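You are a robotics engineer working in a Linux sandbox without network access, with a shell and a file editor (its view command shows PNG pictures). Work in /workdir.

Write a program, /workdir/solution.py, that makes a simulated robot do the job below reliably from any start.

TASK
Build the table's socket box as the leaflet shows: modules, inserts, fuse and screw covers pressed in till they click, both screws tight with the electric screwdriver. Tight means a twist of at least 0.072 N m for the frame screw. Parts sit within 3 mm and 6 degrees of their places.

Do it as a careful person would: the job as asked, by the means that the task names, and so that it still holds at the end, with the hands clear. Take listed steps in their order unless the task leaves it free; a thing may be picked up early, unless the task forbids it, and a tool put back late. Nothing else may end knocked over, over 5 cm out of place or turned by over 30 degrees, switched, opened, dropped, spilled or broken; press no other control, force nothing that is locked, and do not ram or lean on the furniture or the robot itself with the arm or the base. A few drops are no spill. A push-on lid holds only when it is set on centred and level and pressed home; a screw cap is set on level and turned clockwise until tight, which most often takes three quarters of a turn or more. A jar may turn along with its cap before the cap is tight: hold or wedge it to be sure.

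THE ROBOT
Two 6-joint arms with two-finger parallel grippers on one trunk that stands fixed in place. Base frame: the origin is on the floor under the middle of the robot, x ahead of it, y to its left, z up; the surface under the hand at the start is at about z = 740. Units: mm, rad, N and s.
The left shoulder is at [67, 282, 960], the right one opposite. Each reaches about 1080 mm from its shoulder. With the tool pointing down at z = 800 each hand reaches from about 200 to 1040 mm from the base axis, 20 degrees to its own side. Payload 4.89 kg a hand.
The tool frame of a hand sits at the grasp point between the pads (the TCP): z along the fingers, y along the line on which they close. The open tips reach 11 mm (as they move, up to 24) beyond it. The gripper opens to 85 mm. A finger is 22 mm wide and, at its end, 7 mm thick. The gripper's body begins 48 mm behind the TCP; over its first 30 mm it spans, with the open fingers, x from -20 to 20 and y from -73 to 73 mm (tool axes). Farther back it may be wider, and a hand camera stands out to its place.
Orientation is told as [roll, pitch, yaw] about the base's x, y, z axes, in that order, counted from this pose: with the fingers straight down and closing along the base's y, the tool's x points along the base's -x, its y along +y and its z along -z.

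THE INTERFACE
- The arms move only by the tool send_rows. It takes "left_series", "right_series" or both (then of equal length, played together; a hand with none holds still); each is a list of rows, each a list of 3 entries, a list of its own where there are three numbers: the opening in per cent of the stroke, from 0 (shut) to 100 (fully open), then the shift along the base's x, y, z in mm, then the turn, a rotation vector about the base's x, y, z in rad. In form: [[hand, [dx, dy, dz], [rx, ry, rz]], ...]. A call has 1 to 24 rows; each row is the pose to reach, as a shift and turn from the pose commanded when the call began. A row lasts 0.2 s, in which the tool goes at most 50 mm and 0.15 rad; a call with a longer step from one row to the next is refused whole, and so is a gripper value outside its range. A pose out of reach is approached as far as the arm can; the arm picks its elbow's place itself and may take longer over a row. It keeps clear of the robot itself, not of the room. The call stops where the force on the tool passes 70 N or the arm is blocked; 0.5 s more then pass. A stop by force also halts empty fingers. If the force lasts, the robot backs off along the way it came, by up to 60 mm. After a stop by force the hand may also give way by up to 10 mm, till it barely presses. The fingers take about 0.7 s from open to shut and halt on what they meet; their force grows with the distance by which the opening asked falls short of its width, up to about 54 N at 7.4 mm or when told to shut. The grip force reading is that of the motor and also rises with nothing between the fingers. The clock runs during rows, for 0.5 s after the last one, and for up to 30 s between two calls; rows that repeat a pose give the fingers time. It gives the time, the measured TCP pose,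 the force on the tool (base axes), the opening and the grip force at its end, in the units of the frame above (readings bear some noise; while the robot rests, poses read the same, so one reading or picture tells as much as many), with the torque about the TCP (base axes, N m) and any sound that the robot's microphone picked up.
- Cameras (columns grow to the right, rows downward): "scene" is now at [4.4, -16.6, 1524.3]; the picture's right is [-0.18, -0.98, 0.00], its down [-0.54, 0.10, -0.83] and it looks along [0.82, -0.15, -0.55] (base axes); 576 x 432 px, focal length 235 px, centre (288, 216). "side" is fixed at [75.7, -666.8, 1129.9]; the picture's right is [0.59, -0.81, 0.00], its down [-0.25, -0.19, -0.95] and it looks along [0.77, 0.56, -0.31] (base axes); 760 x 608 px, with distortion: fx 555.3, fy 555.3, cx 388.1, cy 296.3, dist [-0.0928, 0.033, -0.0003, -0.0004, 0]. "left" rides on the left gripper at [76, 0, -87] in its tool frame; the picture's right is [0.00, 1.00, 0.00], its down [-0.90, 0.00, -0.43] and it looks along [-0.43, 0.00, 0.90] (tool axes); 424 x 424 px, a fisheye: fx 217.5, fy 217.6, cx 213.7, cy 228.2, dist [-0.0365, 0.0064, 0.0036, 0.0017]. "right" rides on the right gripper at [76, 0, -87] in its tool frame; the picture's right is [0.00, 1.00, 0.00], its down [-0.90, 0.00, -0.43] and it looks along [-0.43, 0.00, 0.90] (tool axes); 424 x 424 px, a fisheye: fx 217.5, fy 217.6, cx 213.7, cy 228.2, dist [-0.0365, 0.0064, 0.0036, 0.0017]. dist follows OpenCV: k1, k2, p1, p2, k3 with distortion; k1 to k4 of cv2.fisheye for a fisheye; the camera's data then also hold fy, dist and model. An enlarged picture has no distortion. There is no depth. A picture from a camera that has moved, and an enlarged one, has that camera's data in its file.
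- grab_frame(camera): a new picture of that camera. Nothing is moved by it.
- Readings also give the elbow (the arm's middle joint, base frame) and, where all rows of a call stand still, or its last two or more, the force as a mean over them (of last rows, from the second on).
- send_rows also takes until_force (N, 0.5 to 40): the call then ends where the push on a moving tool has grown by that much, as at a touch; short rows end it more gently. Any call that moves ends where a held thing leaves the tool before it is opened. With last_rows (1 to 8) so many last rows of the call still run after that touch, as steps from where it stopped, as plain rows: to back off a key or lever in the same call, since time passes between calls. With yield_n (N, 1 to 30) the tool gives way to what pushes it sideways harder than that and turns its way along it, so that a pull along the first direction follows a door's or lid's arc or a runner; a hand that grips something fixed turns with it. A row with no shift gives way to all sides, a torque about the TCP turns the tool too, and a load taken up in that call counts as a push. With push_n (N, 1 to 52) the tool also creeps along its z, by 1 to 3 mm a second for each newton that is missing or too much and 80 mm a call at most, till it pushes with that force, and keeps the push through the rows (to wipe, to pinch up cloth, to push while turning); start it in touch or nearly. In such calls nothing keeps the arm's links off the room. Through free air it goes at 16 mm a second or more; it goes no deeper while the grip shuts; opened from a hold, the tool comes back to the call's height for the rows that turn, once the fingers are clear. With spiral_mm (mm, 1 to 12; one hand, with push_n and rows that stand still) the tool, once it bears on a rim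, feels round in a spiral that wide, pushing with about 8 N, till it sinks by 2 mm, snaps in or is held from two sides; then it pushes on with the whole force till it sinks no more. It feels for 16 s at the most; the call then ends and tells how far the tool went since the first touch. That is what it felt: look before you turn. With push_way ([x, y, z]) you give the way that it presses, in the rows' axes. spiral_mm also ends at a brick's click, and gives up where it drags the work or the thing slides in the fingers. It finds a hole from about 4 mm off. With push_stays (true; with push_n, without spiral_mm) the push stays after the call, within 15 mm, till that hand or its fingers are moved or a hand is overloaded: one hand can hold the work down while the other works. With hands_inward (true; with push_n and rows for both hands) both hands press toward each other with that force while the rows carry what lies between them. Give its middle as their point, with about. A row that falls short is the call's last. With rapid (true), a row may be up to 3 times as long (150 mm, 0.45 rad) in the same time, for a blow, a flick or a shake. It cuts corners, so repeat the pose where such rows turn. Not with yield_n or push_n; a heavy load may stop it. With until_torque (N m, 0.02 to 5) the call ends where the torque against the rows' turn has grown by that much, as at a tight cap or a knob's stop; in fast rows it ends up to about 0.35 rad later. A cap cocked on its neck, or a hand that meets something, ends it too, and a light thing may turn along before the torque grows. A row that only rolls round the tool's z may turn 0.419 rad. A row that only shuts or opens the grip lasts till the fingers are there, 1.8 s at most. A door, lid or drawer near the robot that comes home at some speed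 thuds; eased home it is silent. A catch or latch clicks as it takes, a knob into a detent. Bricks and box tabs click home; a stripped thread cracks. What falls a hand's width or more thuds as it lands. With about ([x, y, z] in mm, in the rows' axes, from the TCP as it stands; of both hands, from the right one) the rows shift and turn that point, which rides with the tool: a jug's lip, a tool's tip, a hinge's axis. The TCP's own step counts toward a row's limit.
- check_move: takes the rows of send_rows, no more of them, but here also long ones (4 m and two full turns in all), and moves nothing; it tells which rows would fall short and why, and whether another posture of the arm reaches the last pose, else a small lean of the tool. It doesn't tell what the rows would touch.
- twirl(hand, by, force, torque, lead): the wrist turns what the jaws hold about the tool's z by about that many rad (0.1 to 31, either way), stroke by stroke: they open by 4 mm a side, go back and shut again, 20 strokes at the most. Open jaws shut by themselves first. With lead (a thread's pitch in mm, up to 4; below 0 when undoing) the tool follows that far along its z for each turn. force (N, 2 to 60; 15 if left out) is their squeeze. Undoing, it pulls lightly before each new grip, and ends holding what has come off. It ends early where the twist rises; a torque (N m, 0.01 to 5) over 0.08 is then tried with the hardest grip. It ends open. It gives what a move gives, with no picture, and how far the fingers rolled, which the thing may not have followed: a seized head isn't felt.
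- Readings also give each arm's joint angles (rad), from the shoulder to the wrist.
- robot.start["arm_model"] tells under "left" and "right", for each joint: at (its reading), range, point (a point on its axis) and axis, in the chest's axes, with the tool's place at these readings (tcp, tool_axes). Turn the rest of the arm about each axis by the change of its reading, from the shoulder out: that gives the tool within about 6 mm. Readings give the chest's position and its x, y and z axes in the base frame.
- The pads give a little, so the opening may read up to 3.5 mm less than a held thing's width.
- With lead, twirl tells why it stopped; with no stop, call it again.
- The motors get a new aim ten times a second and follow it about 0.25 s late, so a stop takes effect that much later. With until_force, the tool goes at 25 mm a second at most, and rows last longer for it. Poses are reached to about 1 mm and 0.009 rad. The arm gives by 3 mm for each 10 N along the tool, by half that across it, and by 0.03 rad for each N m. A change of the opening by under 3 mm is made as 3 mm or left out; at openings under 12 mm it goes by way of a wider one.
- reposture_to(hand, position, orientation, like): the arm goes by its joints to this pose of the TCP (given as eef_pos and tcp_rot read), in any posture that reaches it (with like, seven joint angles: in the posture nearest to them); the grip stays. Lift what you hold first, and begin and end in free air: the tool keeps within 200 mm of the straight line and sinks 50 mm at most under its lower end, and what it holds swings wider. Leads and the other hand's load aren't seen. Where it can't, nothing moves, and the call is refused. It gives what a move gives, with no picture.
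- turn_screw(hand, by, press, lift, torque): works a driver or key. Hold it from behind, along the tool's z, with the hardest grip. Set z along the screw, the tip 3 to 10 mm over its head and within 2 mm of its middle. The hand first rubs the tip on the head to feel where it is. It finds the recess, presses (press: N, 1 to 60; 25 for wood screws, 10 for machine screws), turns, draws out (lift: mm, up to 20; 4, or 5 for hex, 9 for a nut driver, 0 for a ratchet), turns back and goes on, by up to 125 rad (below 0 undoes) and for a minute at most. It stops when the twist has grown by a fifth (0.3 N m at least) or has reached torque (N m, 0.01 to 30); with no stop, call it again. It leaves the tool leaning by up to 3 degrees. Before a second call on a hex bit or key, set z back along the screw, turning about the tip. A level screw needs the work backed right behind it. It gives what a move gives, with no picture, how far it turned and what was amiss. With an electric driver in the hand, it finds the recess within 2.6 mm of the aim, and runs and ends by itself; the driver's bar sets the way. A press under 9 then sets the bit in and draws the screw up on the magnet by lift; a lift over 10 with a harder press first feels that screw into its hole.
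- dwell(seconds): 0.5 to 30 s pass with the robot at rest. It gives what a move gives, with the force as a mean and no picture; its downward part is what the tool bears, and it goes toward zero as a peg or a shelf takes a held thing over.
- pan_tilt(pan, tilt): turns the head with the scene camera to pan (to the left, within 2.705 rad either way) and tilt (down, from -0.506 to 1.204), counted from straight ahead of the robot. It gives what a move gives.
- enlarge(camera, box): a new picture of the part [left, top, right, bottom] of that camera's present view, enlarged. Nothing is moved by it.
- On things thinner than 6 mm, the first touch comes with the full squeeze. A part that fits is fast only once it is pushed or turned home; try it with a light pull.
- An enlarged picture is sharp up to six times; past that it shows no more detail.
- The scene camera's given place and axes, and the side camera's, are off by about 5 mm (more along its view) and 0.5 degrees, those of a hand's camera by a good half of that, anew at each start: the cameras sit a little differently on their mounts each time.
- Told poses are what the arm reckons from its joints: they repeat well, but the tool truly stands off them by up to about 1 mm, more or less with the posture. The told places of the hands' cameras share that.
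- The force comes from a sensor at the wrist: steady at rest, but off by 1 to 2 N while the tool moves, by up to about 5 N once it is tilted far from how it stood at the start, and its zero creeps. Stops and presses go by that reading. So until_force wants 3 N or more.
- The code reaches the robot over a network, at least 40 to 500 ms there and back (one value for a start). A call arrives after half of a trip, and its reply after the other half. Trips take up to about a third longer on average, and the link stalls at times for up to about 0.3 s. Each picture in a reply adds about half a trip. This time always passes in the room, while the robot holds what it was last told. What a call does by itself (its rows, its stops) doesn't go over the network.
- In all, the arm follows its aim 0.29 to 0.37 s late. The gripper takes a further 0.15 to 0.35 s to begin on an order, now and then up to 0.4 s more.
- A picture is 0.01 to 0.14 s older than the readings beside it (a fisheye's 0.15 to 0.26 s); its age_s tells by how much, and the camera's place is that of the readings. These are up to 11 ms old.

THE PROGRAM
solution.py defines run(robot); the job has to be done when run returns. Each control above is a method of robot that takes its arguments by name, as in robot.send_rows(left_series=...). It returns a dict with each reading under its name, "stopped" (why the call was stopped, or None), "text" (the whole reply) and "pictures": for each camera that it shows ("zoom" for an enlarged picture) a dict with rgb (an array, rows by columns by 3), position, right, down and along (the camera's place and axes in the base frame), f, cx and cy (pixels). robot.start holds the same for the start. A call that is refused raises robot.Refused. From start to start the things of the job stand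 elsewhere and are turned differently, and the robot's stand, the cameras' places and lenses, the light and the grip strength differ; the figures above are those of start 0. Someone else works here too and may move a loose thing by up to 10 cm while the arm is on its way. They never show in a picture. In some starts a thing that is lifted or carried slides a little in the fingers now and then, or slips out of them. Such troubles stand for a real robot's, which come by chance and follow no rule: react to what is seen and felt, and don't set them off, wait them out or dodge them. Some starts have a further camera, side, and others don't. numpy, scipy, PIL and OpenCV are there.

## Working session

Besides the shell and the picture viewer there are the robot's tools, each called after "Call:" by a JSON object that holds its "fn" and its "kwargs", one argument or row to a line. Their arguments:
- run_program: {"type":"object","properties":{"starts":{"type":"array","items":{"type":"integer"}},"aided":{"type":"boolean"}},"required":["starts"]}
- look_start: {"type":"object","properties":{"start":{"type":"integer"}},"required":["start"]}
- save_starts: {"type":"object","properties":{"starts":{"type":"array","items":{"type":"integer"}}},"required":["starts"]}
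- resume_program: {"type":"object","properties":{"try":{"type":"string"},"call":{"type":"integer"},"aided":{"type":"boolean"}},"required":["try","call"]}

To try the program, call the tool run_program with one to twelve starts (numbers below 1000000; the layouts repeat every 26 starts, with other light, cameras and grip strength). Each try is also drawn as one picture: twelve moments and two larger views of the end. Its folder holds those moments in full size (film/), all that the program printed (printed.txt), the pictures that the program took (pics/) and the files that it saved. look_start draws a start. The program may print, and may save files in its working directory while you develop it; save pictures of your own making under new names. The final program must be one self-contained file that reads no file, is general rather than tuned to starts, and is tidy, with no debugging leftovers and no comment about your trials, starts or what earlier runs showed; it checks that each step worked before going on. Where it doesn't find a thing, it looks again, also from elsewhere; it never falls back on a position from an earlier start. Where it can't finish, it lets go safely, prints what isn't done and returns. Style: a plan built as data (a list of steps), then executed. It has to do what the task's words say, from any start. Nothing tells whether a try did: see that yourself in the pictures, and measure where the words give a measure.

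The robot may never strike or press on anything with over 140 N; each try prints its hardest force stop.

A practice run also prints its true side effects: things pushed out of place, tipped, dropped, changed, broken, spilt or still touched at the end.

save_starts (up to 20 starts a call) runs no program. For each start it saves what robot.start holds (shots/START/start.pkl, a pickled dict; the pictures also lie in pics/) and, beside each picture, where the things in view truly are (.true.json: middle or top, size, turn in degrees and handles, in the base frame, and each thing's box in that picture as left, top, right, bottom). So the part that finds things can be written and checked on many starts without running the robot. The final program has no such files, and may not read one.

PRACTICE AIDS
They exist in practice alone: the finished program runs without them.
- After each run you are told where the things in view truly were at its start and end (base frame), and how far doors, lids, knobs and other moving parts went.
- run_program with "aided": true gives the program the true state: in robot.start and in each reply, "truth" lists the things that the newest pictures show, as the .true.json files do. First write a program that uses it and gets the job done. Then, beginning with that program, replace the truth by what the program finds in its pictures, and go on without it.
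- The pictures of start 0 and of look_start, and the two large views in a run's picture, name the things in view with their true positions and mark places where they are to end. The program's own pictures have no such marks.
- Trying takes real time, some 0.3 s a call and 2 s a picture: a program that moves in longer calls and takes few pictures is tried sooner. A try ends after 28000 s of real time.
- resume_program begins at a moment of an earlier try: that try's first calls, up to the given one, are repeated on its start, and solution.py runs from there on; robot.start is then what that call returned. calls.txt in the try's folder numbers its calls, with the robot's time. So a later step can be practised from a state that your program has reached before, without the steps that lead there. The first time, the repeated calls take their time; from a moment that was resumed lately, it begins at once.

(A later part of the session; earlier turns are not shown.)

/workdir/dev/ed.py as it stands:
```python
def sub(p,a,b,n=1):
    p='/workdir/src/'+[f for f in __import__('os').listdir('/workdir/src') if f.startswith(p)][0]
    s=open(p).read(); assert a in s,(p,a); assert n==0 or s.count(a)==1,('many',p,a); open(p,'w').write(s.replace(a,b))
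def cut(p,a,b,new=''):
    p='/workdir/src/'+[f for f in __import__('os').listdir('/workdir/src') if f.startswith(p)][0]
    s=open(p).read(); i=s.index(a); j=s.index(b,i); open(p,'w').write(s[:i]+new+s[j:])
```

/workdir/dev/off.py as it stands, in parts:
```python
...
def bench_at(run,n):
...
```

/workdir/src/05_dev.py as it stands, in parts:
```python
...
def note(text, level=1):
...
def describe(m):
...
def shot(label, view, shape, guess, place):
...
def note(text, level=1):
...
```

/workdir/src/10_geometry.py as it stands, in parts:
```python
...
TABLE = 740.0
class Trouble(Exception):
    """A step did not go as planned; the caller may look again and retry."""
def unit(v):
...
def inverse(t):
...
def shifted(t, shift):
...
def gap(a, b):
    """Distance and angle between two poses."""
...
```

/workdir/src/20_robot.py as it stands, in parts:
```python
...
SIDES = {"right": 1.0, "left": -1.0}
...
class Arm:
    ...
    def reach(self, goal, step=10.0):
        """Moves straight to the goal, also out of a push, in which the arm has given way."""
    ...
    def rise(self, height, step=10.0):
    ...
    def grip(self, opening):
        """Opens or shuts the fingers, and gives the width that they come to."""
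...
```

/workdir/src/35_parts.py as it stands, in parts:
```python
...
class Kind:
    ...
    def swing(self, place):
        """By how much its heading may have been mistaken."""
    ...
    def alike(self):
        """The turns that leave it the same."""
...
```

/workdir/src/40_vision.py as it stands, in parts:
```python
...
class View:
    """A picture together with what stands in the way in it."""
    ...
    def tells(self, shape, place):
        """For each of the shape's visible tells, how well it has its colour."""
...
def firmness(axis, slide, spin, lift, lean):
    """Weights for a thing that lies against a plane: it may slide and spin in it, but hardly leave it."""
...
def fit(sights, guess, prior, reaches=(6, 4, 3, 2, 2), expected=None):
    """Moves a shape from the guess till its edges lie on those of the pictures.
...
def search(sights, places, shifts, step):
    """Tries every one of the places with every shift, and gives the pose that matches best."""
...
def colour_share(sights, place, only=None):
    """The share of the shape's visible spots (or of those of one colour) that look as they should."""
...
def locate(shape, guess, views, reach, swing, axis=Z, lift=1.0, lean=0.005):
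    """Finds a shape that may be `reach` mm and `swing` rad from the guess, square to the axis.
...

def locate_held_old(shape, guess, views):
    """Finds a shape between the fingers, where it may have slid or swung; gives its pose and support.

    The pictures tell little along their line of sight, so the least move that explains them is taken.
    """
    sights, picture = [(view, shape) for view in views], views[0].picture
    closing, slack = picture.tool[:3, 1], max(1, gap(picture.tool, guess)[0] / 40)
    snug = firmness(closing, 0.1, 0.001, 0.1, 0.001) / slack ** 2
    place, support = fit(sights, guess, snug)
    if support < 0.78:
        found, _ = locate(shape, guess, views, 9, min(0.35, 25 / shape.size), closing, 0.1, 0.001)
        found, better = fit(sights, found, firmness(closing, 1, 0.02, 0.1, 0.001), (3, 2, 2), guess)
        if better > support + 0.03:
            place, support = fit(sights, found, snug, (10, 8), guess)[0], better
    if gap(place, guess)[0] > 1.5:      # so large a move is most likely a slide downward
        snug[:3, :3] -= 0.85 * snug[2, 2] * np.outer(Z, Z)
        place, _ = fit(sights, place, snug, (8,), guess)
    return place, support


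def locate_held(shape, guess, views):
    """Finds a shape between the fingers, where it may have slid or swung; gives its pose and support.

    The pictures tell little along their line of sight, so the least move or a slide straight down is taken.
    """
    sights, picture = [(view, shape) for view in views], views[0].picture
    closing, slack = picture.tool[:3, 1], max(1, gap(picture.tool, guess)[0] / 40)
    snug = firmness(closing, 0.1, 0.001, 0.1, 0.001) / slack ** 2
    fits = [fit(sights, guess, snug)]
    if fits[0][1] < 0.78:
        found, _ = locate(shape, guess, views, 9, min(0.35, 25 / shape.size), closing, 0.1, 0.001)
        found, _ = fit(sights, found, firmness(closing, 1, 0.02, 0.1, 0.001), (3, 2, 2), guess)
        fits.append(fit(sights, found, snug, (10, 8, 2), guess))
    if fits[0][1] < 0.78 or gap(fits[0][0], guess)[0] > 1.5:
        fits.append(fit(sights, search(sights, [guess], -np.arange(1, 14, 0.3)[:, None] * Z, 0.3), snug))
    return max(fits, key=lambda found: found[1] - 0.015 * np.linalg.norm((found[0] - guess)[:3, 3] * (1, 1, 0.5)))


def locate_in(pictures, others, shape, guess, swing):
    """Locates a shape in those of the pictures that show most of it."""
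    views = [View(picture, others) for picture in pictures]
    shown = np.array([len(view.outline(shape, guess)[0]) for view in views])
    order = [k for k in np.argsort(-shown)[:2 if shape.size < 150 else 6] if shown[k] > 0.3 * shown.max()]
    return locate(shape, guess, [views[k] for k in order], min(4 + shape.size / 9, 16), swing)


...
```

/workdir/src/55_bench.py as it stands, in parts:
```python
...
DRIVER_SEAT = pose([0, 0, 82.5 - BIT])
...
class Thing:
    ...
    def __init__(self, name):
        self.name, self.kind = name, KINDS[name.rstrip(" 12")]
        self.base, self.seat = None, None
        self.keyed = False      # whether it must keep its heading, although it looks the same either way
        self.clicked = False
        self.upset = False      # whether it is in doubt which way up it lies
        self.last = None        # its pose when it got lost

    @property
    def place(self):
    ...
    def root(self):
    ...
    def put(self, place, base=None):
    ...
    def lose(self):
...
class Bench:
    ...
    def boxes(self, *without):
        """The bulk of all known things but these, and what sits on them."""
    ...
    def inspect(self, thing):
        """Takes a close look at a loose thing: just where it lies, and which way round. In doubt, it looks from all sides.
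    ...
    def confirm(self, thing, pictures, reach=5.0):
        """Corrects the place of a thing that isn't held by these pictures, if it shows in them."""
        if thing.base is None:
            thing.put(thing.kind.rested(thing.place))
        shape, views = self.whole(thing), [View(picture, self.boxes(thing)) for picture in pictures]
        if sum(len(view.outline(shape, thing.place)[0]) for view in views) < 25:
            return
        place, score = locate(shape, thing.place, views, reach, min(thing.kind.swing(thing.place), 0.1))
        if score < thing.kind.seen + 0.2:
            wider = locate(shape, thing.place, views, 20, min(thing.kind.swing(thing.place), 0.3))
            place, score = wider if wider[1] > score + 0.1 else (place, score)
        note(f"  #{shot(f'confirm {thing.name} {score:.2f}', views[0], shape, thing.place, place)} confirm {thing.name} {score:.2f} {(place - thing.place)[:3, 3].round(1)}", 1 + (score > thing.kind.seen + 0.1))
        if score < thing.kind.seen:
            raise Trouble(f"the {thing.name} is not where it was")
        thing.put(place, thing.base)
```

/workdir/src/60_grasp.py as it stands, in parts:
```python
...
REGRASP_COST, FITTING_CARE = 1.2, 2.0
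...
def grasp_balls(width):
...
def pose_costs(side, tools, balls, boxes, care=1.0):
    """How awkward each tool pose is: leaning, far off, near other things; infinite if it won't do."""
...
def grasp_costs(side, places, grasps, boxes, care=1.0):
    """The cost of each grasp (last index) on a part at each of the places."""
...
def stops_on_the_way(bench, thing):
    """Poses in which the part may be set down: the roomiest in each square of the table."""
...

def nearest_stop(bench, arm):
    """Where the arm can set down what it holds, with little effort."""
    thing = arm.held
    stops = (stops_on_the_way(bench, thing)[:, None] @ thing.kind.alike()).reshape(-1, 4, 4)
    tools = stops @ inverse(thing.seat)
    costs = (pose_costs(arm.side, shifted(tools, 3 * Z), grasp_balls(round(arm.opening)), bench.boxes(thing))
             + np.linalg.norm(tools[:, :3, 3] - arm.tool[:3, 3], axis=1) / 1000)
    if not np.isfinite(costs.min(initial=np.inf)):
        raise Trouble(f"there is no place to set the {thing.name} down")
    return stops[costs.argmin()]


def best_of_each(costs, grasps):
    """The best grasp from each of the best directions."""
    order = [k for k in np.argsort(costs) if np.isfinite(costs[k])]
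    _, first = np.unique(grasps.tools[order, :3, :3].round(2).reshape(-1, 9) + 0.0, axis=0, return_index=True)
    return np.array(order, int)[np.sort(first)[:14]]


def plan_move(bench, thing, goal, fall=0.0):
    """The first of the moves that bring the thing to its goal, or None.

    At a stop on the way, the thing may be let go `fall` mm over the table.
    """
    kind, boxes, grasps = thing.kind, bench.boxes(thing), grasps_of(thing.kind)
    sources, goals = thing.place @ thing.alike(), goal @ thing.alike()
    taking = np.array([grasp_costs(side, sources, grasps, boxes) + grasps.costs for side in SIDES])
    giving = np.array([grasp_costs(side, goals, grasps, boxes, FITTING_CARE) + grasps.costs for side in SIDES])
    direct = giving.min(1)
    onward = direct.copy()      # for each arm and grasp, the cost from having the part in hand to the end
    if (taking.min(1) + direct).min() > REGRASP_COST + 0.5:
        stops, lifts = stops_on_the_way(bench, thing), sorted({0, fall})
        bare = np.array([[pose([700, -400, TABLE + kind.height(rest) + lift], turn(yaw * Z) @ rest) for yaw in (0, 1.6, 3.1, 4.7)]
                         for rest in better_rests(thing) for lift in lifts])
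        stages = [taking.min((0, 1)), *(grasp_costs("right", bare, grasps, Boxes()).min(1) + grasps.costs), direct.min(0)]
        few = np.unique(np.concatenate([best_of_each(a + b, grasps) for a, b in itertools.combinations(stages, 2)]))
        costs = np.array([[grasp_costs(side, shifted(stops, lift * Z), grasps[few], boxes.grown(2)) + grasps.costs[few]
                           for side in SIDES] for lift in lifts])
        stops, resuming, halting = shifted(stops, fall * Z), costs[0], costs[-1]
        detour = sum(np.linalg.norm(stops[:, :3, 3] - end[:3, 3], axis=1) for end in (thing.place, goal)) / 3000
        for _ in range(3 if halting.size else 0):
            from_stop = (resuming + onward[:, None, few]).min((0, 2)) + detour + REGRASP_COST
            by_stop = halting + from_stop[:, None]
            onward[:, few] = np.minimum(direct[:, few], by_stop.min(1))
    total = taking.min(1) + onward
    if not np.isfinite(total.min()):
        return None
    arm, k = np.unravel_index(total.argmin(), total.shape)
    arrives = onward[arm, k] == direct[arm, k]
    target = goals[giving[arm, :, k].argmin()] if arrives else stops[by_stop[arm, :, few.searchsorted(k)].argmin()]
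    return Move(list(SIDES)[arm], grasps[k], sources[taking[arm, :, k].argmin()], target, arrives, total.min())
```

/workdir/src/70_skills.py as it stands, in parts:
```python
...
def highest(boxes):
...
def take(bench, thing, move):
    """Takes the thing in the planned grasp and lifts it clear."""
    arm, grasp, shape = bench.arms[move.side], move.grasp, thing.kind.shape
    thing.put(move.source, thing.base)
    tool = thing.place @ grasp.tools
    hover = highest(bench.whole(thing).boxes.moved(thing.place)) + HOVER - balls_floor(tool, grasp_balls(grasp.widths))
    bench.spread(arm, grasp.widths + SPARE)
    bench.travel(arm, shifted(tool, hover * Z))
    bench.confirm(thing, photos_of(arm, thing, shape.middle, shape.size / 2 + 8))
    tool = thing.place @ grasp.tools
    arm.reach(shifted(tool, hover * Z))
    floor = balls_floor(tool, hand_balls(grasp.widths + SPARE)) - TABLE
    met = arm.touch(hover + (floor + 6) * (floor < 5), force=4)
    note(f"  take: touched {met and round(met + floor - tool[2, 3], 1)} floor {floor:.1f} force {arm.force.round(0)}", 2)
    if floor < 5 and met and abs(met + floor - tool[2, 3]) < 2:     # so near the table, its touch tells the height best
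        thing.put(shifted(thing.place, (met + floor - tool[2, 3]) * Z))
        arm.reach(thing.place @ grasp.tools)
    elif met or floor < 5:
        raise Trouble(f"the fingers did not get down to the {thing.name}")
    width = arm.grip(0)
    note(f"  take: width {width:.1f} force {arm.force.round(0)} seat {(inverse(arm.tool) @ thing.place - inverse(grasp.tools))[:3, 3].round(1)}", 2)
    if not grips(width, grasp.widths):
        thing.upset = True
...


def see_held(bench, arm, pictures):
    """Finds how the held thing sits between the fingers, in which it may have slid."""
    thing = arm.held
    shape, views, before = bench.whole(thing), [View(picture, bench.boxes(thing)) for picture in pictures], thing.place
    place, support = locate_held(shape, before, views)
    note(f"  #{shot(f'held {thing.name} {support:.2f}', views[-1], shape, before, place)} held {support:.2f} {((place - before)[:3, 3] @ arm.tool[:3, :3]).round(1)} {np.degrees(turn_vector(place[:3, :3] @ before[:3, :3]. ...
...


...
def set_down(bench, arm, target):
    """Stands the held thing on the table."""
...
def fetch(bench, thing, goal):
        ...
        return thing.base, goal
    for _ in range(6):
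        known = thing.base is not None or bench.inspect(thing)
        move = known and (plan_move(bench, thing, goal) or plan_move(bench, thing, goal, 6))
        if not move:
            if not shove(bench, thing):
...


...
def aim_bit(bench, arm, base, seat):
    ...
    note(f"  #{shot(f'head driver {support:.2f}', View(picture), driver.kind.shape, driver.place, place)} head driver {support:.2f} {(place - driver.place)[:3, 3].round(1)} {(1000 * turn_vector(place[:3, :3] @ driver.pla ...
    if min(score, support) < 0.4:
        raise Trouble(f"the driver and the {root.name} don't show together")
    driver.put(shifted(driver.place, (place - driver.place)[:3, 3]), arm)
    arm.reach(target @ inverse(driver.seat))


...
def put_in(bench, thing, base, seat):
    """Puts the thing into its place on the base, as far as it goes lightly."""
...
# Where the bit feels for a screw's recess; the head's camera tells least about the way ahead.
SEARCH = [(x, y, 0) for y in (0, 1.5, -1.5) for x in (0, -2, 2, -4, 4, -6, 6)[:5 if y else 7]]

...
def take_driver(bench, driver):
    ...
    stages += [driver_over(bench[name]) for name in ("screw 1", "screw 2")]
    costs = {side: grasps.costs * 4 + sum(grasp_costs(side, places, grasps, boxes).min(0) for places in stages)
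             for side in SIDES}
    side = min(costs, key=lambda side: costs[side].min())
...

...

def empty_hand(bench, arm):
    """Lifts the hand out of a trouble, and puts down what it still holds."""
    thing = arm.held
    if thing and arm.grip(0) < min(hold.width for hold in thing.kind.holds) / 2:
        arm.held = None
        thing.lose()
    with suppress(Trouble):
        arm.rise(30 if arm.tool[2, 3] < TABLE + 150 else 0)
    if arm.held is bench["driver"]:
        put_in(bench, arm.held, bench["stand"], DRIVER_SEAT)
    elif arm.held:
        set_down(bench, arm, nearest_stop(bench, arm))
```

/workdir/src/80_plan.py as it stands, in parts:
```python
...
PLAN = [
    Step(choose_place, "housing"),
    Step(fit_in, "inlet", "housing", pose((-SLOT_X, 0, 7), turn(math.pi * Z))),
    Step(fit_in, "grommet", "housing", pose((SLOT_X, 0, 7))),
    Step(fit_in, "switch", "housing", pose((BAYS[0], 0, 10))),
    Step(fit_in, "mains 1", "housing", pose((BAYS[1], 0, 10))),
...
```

```bash
cd /workdir; cat > /tmp/p8.py <<'EOF'
exec(open('/workdir/dev/ed.py').read())
cut('40','def locate_held(','def locate_in(','''def locate_held(shape, guess, views):
    """Finds a shape between the fingers, where it may have slid or swung; gives its pose and support.

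    The pictures tell little along their line of sight, so a slide across it or straight down is taken to be likeliest.
    """
    def merit(found):
        move = np.linalg.norm((found[0] - guess)[:3, 3] * (1, 1, 0.6))
        return found[1] + 0.3 * colour_share(sights, found[0]) - 0.015 * move - 0.5 * gap(found[0], guess)[1]

    sights, picture = [(view, shape) for view in views], views[-1].picture
    closing, slack = picture.tool[:3, 1], max(1, gap(picture.tool, guess)[0] / 40)
    snug = firmness(closing, 0.1, 0.001, 0.1, 0.001) / slack ** 2
    fits = [fit(sights, guess, snug)]
    if fits[0][1] < 0.78 or gap(fits[0][0], guess)[0] > 1:
        for way, least, most in ((unit(np.cross(closing, picture.place[:3, 2])), -7, 7), (-Z, 1, 13)):
            fits.append(fit(sights, search(sights, [guess], np.arange(least, most, 0.3)[:, None] * way, 0.3), snug))
    if max(support for _, support in fits) < 0.6:
        fits.append(fit(sights, locate(shape, guess, views, 9, min(0.35, 25 / shape.size), closing, 0.1, 0.001)[0], snug))
    return max(fits, key=merit)


''')
EOF
python3 /tmp/p8.py; (python3 dev/t37.py 0 > /tmp/a0.txt &  python3 dev/t37.py 1 > /tmp/a1.txt; wait); cat /tmp/a0.txt /tmp/a1.txt | cut -c1-110 | tail -40
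```

```text
047 10 58 purple insert | 0.87 [-0.1  0.5] 0deg err 1.3 | 0.87 [-2.2  3.7] -1deg err 4.3 tilt 1/1
047 10 112 purple insert | 0.71 [-1.1 -2.8] -0deg err 2.3 | 0.94 [-2.4 -1.1] -0deg err 1.0 tilt 0/0
047 3 123 purple insert | 0.81 [-0.1 -0.1] 0deg err 2.1 | 0.82 [-2.1  3.1] 7deg err 5.6 tilt 1/5
047 8 67 blue insert | 0.51 [0.1 0. ] -0deg err 0.0 | 0.60 [0.  5.5] -0deg err 0.0 
047 8 69 blue insert | 0.47 [0.4 0.2] 0deg err 0.0 | 0.69 [-5.4 10.6] 0deg err 0.0 
047 8 71 blue insert | 0.54 [0.5 0.3] 0deg err 0.0 | 0.87 [-8.  10.2] 7deg err 0.0 
051 0 49 blue insert | 0.79 [-0.2  0.4] 0deg err 1.2 | 0.81 [-2.7  4.1] -1deg err 4.3 tilt 0/0
051 11 3 inlet | 0.88 [0.4 0.2] -0deg err 1.0 | 0.89 [-1.3  1.3] -7deg err 1.9 tilt 3/0
051 11 30 blue insert | 0.80 [-0.4  0.4] 0deg err 0.8 | 0.79 [-2.9  4.1] -0deg err 4.8 tilt 1/0
051 11 50 purple insert | 0.87 [-1.1 -0.3] 0deg err 1.2 | 0.80 [-2.7  1.7] 0deg err 2.1 tilt 1/0
051 13 15 mains | 0.76 [0.5 3. ] -0deg err 3.4 | 0.77 [-0.1  6.4] 0deg err 0.9 tilt 0/0
051 13 100 blue insert | 0.86 [0.9 1. ] -0deg err 1.4 | 0.91 [-1.   3.8] 0deg err 2.2 tilt 0/0
051 13 124 frame | 0.80 [ 1. -1.] 0deg err 4.4 | 0.81 [0.7 1.7] 2deg err 2.6 tilt 2/0
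051 4 47 blue insert | 0.74 [0.8 0.9] 0deg err 2.7 | 0.81 [-0.1  3. ] 0deg err 1.4 tilt 90/90
051 4 120 frame | 0.60 [ 1.2 -0.3] 0deg err 2.8 | 0.60 [1.5 1.3] 1deg err 2.1 tilt 2/1
051 4 138 screw | 0.52 [-0.3 -0.2] -0deg err 1.2 | 0.52 [-2.5 -1.2] 0deg err 1.5 tilt 80/81
051 6 3 inlet | 0.65 [0.2 0.1] 0deg err 1.5 | 0.85 [-0.4  1.6] 0deg err 2.7 tilt 0/0
051 8 78 blue insert | 0.81 [3.3 4.4] 0deg err 6.8 | 0.76 [0.3 0.1] 0deg err 1.8 tilt 1/0
283 [1.28 1.33] [13 16]
047 11 28 blue insert | 0.75 [-1.1 -0.1] 0deg err 1.0 | 0.66 [-2.4  1.5] 0deg err 2.6 tilt 1/0
047 11 47 purple insert | 0.55 [-0.4 -0.4] -0deg err 0.8 | 0.68 [-2.1  1.3] 0deg err 2.7 tilt 1/0
047 11 74 purple insert | 0.73 [0.8 0.5] 0deg err 1.8 | 0.65 [-0.2  1.8] -0deg err 3.3 tilt 1/2
047 2 45 blue insert | 0.89 [-1.1 -0.2] 0deg err 0.5 | 0.84 [-2.2  1.3] 0deg err 1.6 tilt 1/1
047 7 54 purple insert | 0.56 [-0.3 -0.3] -0deg err 1.1 | 0.82 [-1.4  0.9] 0deg err 1.1 tilt 179/0
051 3 13 switch | 0.80 [0.3 3.2] -0deg err 2.7 | 0.80 [-0.6  4.5] -1deg err 3.6 tilt 1/0
051 3 19 mains | 0.76 [0.4 1.2] 0deg err 3.6 | 0.66 [-1.2  4. ] 0deg err 0.7 tilt 0/0
051 3 23 mains | 0.64 [0.5 2. ] -0deg err 6.1 | 0.64 [ 0.1 10.8] -0deg err 2.8 tilt 1/0
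051 5 31 mains | 0.52 [0.1 0.7] -0deg err 1.7 | 0.77 [-0.1  2.9] -0deg err 0.9 tilt 0/0
051 5 57 grey carrier | 0.86 [-0.1  5.4] 0deg err 0.3 | 0.66 [-2.5  8.7] -0deg err 4.0 tilt 2/0
051 5 73 purple insert | 0.70 [0.7 1. ] -0deg err 1.9 | 0.84 [-0.   2.3] -0deg err 0.8 tilt 0/0
051 5 144 frame | 0.68 [-3.6  1.5] -0deg err 2.6 | 0.62 [-5.7 -2.4] -0deg err 2.0 tilt 1/0
051 5 146 frame | 0.77 [-3.4  1.6] -0deg err 2.6 | 0.66 [-5.6 -2.4] -0deg err 2.2 tilt 1/0
051 5 148 frame | 0.73 [-1.5  0.1] -0deg err 4.1 | 0.83 [-4.7  1. ] 3deg err 2.1 tilt 3/1
285 [1.29 1.39] [15 20]
```

```bash
cd /workdir; cat > /tmp/p9.py <<'EOF'
exec(open('/workdir/dev/ed.py').read())
sub('40','''        for way, least, most in ((unit(np.cross(closing, picture.place[:3, 2])), -7, 7), (-Z, 1, 13)):
''','''        for way, least, most in ((unit(np.cross(closing, sight)), -7, 7), (-Z, 1, 12), (picture.tool[:3, 2], 1, 12)):
''')
sub('40','''    closing, slack = picture.tool[:3, 1], max(1, gap(picture.tool, guess)[0] / 40)
    snug = firmness(closing, 0.1, 0.001, 0.1, 0.001) / slack ** 2
    fits = [''','''    closing, sight, slack = picture.tool[:3, 1], unit(guess[:3, 3] - picture.eye), max(1, gap(picture.tool, guess)[0] / 40)
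    snug = firmness(closing, 0.1, 0.001, 0.1, 0.001) / slack ** 2
    fits = [''')
sub('40','''        fits.append(fit(sights, locate(shape, guess, views, 9, min(0.35, 25 / shape.size), closing, 0.1, 0.001)[0], snug))
''','''        swung, _ = locate(shape, guess, views, 9, min(0.35, 25 / shape.size), closing, 0.1, 0.001)
        fits.append(fit(sights, shifted(swung, (guess - swung)[:3, 3] @ sight * sight * (shape.size < 40)), snug))
''')
sub('40','sight, slack = picture.tool[:3, 1], unit(guess[:3, 3] - picture.eye), max','sight, slack = picture.tool[:3, 1], picture.place[:3, 2], max')
sub('40','so a slide across it or straight down is taken to be likeliest.','so slides across it, down and out of the hand are tried first.')
EOF
python3 /tmp/p9.py; (python3 dev/t37.py 0 > /tmp/a0.txt &  python3 dev/t37.py 1 > /tmp/a1.txt; wait); cat /tmp/a0.txt /tmp/a1.txt | cut -c1-110 | awk '{e=$0; sub(/.*err /,"",e); if (e+0>2.8 || $0~/^2[0-9][0-9] /) print}'
```

```text
283 [1.28 1.29] [13 13]
047 11 74 purple insert | 0.73 [0.8 0.5] 0deg err 1.8 | 0.65 [-0.2  1.8] -0deg err 3.3 tilt 1/2
047 4 21 inlet | 0.88 [-2.6 -3.8] -0deg err 1.7 | 0.56 [-3.7 -1.8] 0deg err 3.8 tilt 0/0
051 5 57 grey carrier | 0.86 [-0.1  5.4] 0deg err 0.3 | 0.66 [-2.5  8.7] -0deg err 4.0 tilt 2/0
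285 [1.29 1.4 ] [15 20]
```

```bash
cd /workdir; cat > /tmp/p10.py <<'EOF'
exec(open('/workdir/dev/ed.py').read())
cut('40','def locate_held_old(','def locate_held(','')
sub('40','if max(support for _, support in fits) < 0.6:','if max(support for _, support in fits) < 0.7:')
# confirm
cut('55','''        if score < thing.kind.seen + 0.2:
            wider''','        note(f"  #{shot(f\'confirm','''        for reach, swing, margin in ((1.5, 0.03, 0), (20, 0.3, 0.1)):
            if score < thing.kind.seen + 0.2:
                other = locate(shape, thing.place, views, reach, min(thing.kind.swing(thing.place), swing))
                place, score = other if other[1] > score + margin else (place, score)
''')
# grasps that were tried
sub('55','''        self.last = None        # its pose when it got lost
''','''        self.last = None        # its pose when it got lost
        self.tried = []         # the tool poses in which it has been taken, or missed
''')
sub('60','''def plan_move(bench, thing, goal, fall=0.0):
    """The first of the moves that bring the thing to its goal, or None.

    At a stop on the way, the thing may be let go `fall` mm over the table.
    """''','''def repeats(thing, tools):
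    """The cost of going for the thing once more in a way that has been tried."""
    return sum(0.6 * (np.abs(tools - tool)[..., :3, :].max(-2) < (0.2, 0.2, 0.2, 40)).all(-1) for tool in thing.tried)


def plan_move(bench, thing, goal, fall=0.0, halt=False):
    """The first of the moves that bring the thing to its goal, or None.

    At a stop on the way, the thing may be let go `fall` mm over the table. With `halt`, it must make a stop.
    """''')
sub('60','''    giving = np.array(''','''    taking += repeats(thing, sources[:, None] @ grasps.tools)
    giving = np.array(''')
sub('60','''    if (taking.min(1) + direct).min() > REGRASP_COST + 0.5:''','''    if halt or (taking.min(1) + direct).min() > REGRASP_COST + 0.5:''')
sub('60','''            onward[:, few] = np.minimum(direct[:, few], by_stop.min(1))
''','''            onward[:, few] = np.minimum(direct[:, few], by_stop.min(1))
        if halt and halting.size:
            onward[:], onward[:, few] = np.inf, by_stop.min(1)
''')
cut('60','def nearest_stop(','def best_of_each','''def nearest_stop(bench, arm, rank=0):
    """Where the arm can set down what it holds with the least effort; with a rank, the place that comes after so many."""
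    thing = arm.held
    stops = (stops_on_the_way(bench, thing)[:, None] @ thing.kind.alike()).reshape(-1, 4, 4)
    tools = stops @ inverse(thing.seat)
    costs = (pose_costs(arm.side, shifted(tools, 3 * Z), grasp_balls(round(arm.opening)), bench.boxes(thing))
             + np.linalg.norm(tools[:, :3, 3] - arm.tool[:3, 3], axis=1) / 1000)
    for _ in range(rank if costs.size else 0):
        costs += 2 * (np.linalg.norm((stops - stops[costs.argmin()])[:, :2, 3], axis=1) < 90)
    if not np.isfinite(costs.min(initial=np.inf)):
        raise Trouble(f"there is no place to set the {thing.name} down")
    return stops[costs.argmin()]


''')
sub('70','''    tool = thing.place @ grasp.tools
    hover = highest(''','''    tool = thing.place @ grasp.tools
    thing.tried.append(tool)
    hover = highest(''')
sub('70','''    for _ in range(6):
        known = thing.base is not None or bench.inspect(thing)
        move = known and (plan_move(bench, thing, goal) or plan_move(bench, thing, goal, 6))
''','''    for attempt in range(6):
        known = thing.base is not None or bench.inspect(thing)
        halt = thing.upset and attempt == 0 and thing.place[2, 2] < 0.9      # out in the open, it can be seen better
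        move = known and (plan_move(bench, thing, goal, 0, halt) or plan_move(bench, thing, goal, 6))
''')
sub('70','''        see_held(bench, arm, pictures)
        bench.confirm(root''','''        see_held(bench, arm, pictures)
        if np.mean(View(pictures[0], bench.boxes(thing)).tells(shape, thing.place) or 1) < 0.45:
            thing.upset = True
            raise Trouble(f"the {thing.name} is held the wrong way round")
        bench.confirm(root''')
sub('70','''    if min(score, support) < 0.4:
        raise Trouble(f"the driver and the {root.name} don't show together")
    driver.put(shifted(driver.place, (place - driver.place)[:3, 3]), arm)
    arm.reach(target @ inverse(driver.seat))
''','''    if min(score, support) > 0.5:       # else the arm is in the view, and the bit has to feel its way
        driver.put(shifted(driver.place, (place - driver.place)[:3, 3]), arm)
        arm.reach(target @ inverse(driver.seat))
''')
sub('70','''SEARCH = [(x, y, 0) for y in (0, 1.5, -1.5) for x in (0, -2, 2, -4, 4, -6, 6)[:5 if y else 7]]''',
'''SEARCH = sorted(itertools.product(range(-6, 7, 2), (-3, -1.5, 0, 1.5, 3), [0]), key=lambda v: math.hypot(v[0], 1.8 * v[1]))[:25]''')
sub('70','''    costs = {side: grasps.costs * 4 + sum(grasp_costs(side, places, grasps, boxes).min(0) for places in stages)
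             for side in SIDES}''','''    costs = {side: 4 * grasps.costs + repeats(driver, driver.place @ grasps.tools)
             + sum(grasp_costs(side, places, grasps, boxes).min(0) for places in stages) for side in SIDES}''')
s=open('/workdir/src/70_skills.py').read(); i=s.index('def empty_hand(')
open('/workdir/src/70_skills.py','w').write(s[:i]+'''def empty_hand(bench, arm):
    """Lifts the hand out of a trouble, and puts down what it still holds."""
    for rank in range(4):
        thing = arm.held
        if thing and arm.grip(0) < min(hold.width for hold in thing.kind.holds) / 2:
            arm.held = None
            thing.lose()
        with suppress(Trouble):
            arm.rise(30 if arm.tool[2, 3] < TABLE + 150 else 0)
            if arm.held is bench["driver"]:
                put_in(bench, arm.held, bench["stand"], DRIVER_SEAT)
            elif arm.held:
                set_down(bench, arm, nearest_stop(bench, arm, rank))
        if not arm.held:
            return
    raise Trouble(f"the {arm.held.name} can't be put down")
''')
EOF
python3 /tmp/p10.py; sed -n '/^def plan_move/,$p' src/60_grasp.py | tail -14; python3 - <<'EOF'
exec(open('/workdir/dev/off.py').read())
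print(SEARCH)
b=bench_at('051_start9',162)
th=b['inlet']; th.tried=[]; st=PLAN[1]; goal=shifted(b['housing'].place@st.seat,16*Z)
for k in range(3):
    m=plan_move(b,th,goal); print(describe(m),(m.source@m.grasp.tools)[:3,1]); th.tried.append(m.source@m.grasp.tools)
th=b['switch']; th.tried=[]; goal=shifted(b['housing'].place@PLAN[3].seat,16*Z)
for k in range(3):
    m=plan_move(b,th,goal,0,k==2); print(describe(m),(m.source@m.grasp.tools)[:3,1]); th.tried.append(m.source@m.grasp.tools)
EOF
```

```text
        detour = sum(np.linalg.norm(stops[:, :3, 3] - end[:3, 3], axis=1) for end in (thing.place, goal)) / 3000
        for _ in range(3 if halting.size else 0):
            from_stop = (resuming + onward[:, None, few]).min((0, 2)) + detour + REGRASP_COST
            by_stop = halting + from_stop[:, None]
            onward[:, few] = np.minimum(direct[:, few], by_stop.min(1))
        if halt and halting.size:
            onward[:], onward[:, few] = np.inf, by_stop.min(1)
    total = taking.min(1) + onward
    if not np.isfinite(total.min()):
        return None
    arm, k = np.unravel_index(total.argmin(), total.shape)
    arrives = onward[arm, k] == direct[arm, k]
    target = goals[giving[arm, :, k].argmin()] if arrives else stops[by_stop[arm, :, few.searchsorted(k)].argmin()]
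    return Move(list(SIDES)[arm], grasps[k], sources[taking[arm, :, k].argmin()], target, arrives, total.min())
[(0, 0, 0), (-2, 0, 0), (2, 0, 0), (0, -1.5, 0), (0, 1.5, 0), (-2, -1.5, 0), (-2, 1.5, 0), (2, -1.5, 0), (2, 1.5, 0), (-4, 0, 0), (4, 0, 0), (-4, -1.5, 0), (-4, 1.5, 0), (4, -1.5, 0), (4, 1.5, 0), (0, -3, 0), (0, 3, 0), (-2, -3, 0), (-2, 3, 0), (2, -3, 0), (2, 3, 0), (-6, 0, 0), (6, 0, 0), (-6, -1.5, 0), (-6, 1.5, 0)]
l w30 0>0 c4.5 via [878. 376.] z0 [-0.24  0.97 -0.  ]
l w20 15>15 c4.6 via [878. 424.] z0 [-0.24  0.97 -0.  ]
l w20 -15>-15 c5.0 via [766. 312.] z0 [-0.24  0.97 -0.  ]
l w45 0>0 c0.1 [-0.25 -0.97  0.  ]
l w45 0>0 c0.1 [-0.97  0.25  0.01]
l w45 0>0 c1.5 via [782. 328.] z1 [ 0.25  0.97 -0.  ]
```

```bash
cd /workdir; f(){ grep -v '^      ' runs/051_start$1/trace.txt | cut -c1-150; }; f 3 | grep -A22 'fit in the yellow' | tail -14; f 0 | sed -n 1,32p | grep -v 'take:'; for s in 0 1 3 4 5 6 7 8 9 11 12 13; do f $s | grep 'nip ' | awk '{printf "%s ",$5}'; done; echo; grep -h 'push [12]' runs/051_start*/trace.txt | wc -l; grep -h -c 'in: ' runs/051_start*/trace.txt | paste -sd+ | bc
```

```text
yellow insert: l w17 60>-30 c2.4
  #83 confirm yellow insert 0.90 [ 0.1  0.2 -0.3]
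  take: touched -0.4 floor 0.4 force [ 1. -2.  0.]
  take: width 0.0 force [ 1. -1. -1.] seat [ 0.4 -0.5  0.1]
found yellow insert 0.85 [ 642. -287.  748.]
  #84 inspect yellow insert 0.67 lead 4.2 [1.8 1.  0.1] true-est [-1.1 -1.9 -1.6] tilt 90/90
  #85 round yellow insert 0.94 lead 4.9 [ 1.  -0.8 -2. ] true-est [-0.2 -0.1  0.5] tilt 90/90
yellow insert: l w17 60>-30 c2.5
  #89 confirm yellow insert 0.91 [ 0.2 -0.2  0. ]
  take: touched -0.5 floor 0.9 force [ 1. -1.  0.]
  take: width 17.1 force [ 1. -1. -1.] seat [-0.3  0.7 -0.2]
  #90 held 0.78 [-0.1  0.3  0.3] 0.0 true-est [0.1 0.3 0.6] tilt 1/0
  #91 confirm housing 0.73 [ 0.2 -0.  -0.7]
  base 0.66 [ 0.   0.1 -0. ]
  #0 inspect housing 0.84 lead 5.0 [ 0.8 -0.4  0.1] true-est [-0.6 -0.2 -0.1] tilt 0/0
relocate housing 1045 > 887 at [830. -88.] cost 162 ['beige carrier', 'inlet']
relocate beige carrier 882 > 824 at [830. 232.] cost 52 []
  #1 inspect beige carrier 0.86 lead 5.0 [ 0.3 -0.1 -0.6] true-est [ 0.9 -1.   0.6] tilt 0/1
beige carrier: l w45 0>0 c0.1
  #2 confirm beige carrier 0.85 [ 0.1 -0.4 -0.2]
  #3 held 0.74 [0.  0.1 0. ] 0.1 true-est [ 0.1 -0.4  0.5] tilt 1/0
  set down True 0.0
relocate inlet 868 > 744 at [ 766. -232.] cost 78 []
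  #4 inspect inlet 0.87 lead 4.4 [ 0.7 -0.5 -0.6] true-est [ 0.2 -0.5  0.6] tilt 0/1
inlet: r w17 0>0 c0.1
  #5 confirm inlet 0.89 [-0.2  0.1 -1.1]
  #6 held 0.93 [ 0.1 -0.   0.1] 0.0 true-est [0.2 0.3 1.2] tilt 0/0
  set down True -0.6
  #7 inspect housing 0.80 lead 5.0 [-0.9 -0.1 -0.9] true-est [ 0.4 -0.2  0.9] tilt 0/0
housing: r w3 -30>-30 c2.3
  #8 confirm housing 0.77 [ 0.  -0.1 -0. ]
  #9 held 0.87 [ 0.2 -0.   0.3] 0.0 true-est [ 1.  -0.2  0. ] tilt 0/0
  set down True -0.2
  #10 inspect housing 0.84 lead 5.0 [ 0.1 -0.1 -0.5] true-est [0.2 0.2 0.5] tilt 0/0
ck 97 1 fit in the inlet
  #11 inspect inlet 0.21 lead 0.0 [-0.3 10.3  0. ] 
  #12 round inlet 0.27 lead 0.4 [-9.8 40.   2.2] 
found inlet 0.93 [ 687. -219.  753.]
  #16 inspect inlet 0.87 lead 5.0 [ 0.7 -0.3 -0.6] true-est [0.  0.5 0.6] tilt 0/1
  #17 round inlet 0.90 lead 4.9 [ 0.5 -0.  -0.9] true-est [0.2 0.2 0.9] tilt 0/0
4.30 2.80 4.20 3.90 2.90 4.30 4.10 2.80 4.20 4.20 4.00 4.40 4.20 3.20 4.20 2.70 3.00 2.40 4.10 3.90 2.60 2.60 
37bash: bc: command not found
```

```bash
cd /workdir; ls runs/051_start13 | grep -v '^d[0-9]\|^ck' ; ls runs/051_start13/film; grep -v '^      ' runs/051_start13/trace.txt | tail -16 | cut -c1-140; cat runs/051_start13/printed.txt | tail -3
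```

```text
calls.txt
film
film.png
pics
printed.txt
solution.py
trace.txt
00_0s.png
01_78s.png
02_128s.png
03_209s.png
04_331s.png
05_516s.png
06_720s.png
07_942s.png
08_1165s.png
09_1438s.png
10_1770s.png
11_2174s.png
  #160 inspect cover 2 0.98 lead 10.0 [ 1.2 -1.3 -0.2] 
cover 2: l w16 0>0 c0.5
  #161 confirm cover 2 0.92 [-0.1  1.3  0.3]
  take: touched -0.6 floor 4.0 force [ 0. -0.  1.]
  take: width 16.1 force [0. 0. 0.] seat [-0.6  0.5  0.2]
  #162 held 0.58 [-0.9  0.  -0.7] -0.0 true-est [  2.1  -1.  -20.8] tilt 0/0
  #163 confirm housing 0.74 [ 1.2  0.3 -0.6]
  base 0.82 [-0.3 -0.  -0.1]
  line up [ 1.55  0.67 -0.48] 0.008
  #164 held 0.74 [ 0.  -0.1 -0. ] 0.0 true-est [  1.1  -1.8 -19.9] tilt 0/0
  #165 confirm housing 0.75 [ 0.3 -0.2 -0.8]
  base 0.87 [-0.3 -0.  -0.1]
  line up [ 0.56 -0.39  0.27] 0.009
  in: touched True sunk 1.3 of 4.9 force [0. 0. 1.] 
  press left lean 0: first 1.6, at 30 N -0.3 [-7.  2. 30.] heard: snap
ck 952 end
ALL DONE
```

View /workdir/runs/051_start13/film.png

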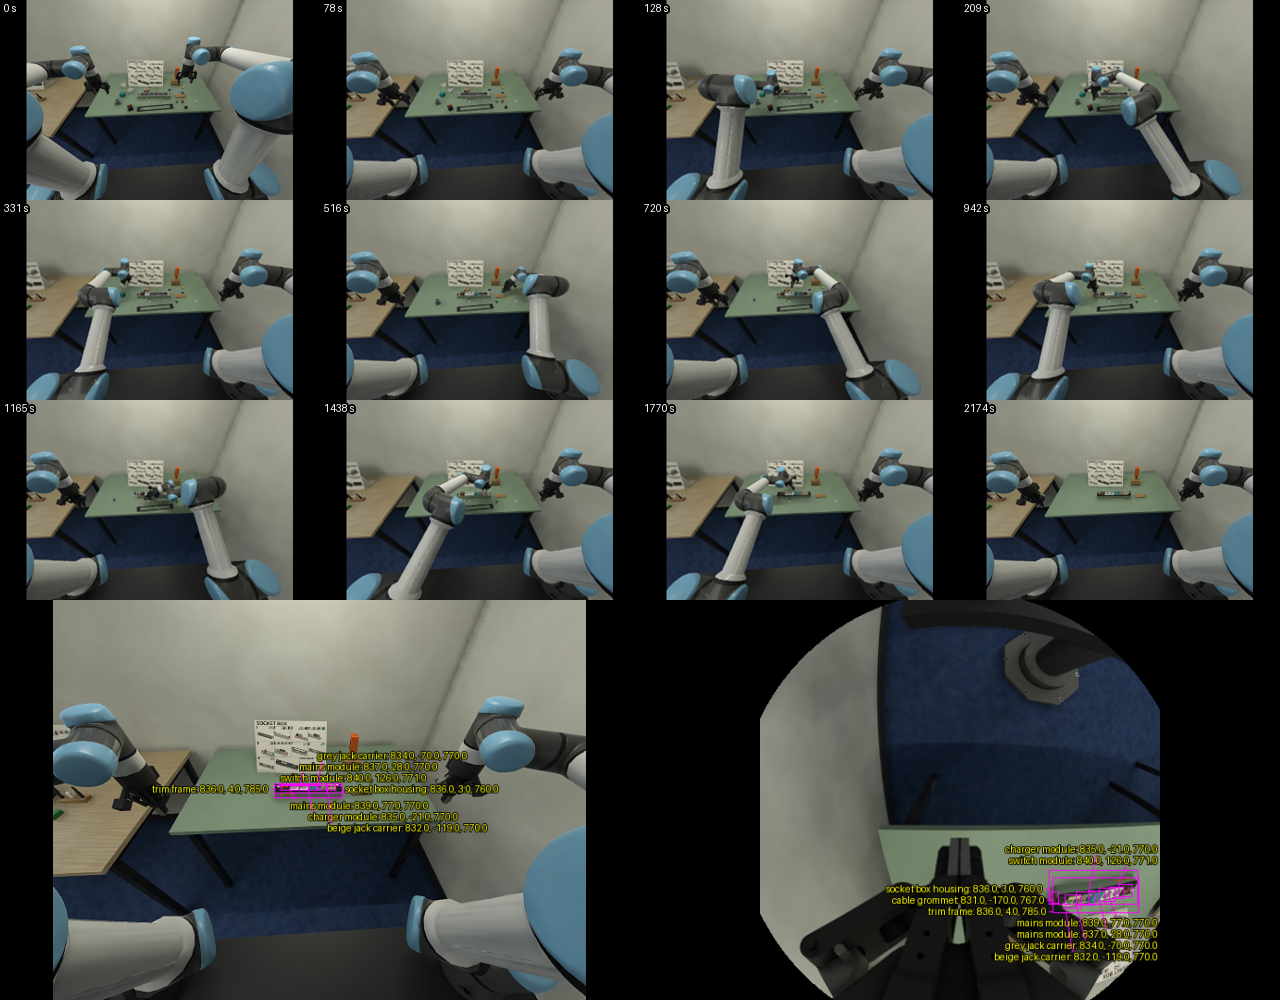

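```bash
cd /workdir; python3 - <<'EOF'
import cv2
im=cv2.imread('runs/051_start0/film.png'); cv2.imwrite('pics/m.png',cv2.resize(im[690:860,150:480],None,fx=3,fy=3,interpolation=cv2.INTER_CUBIC))
EOF
```

```text
(no output)
```

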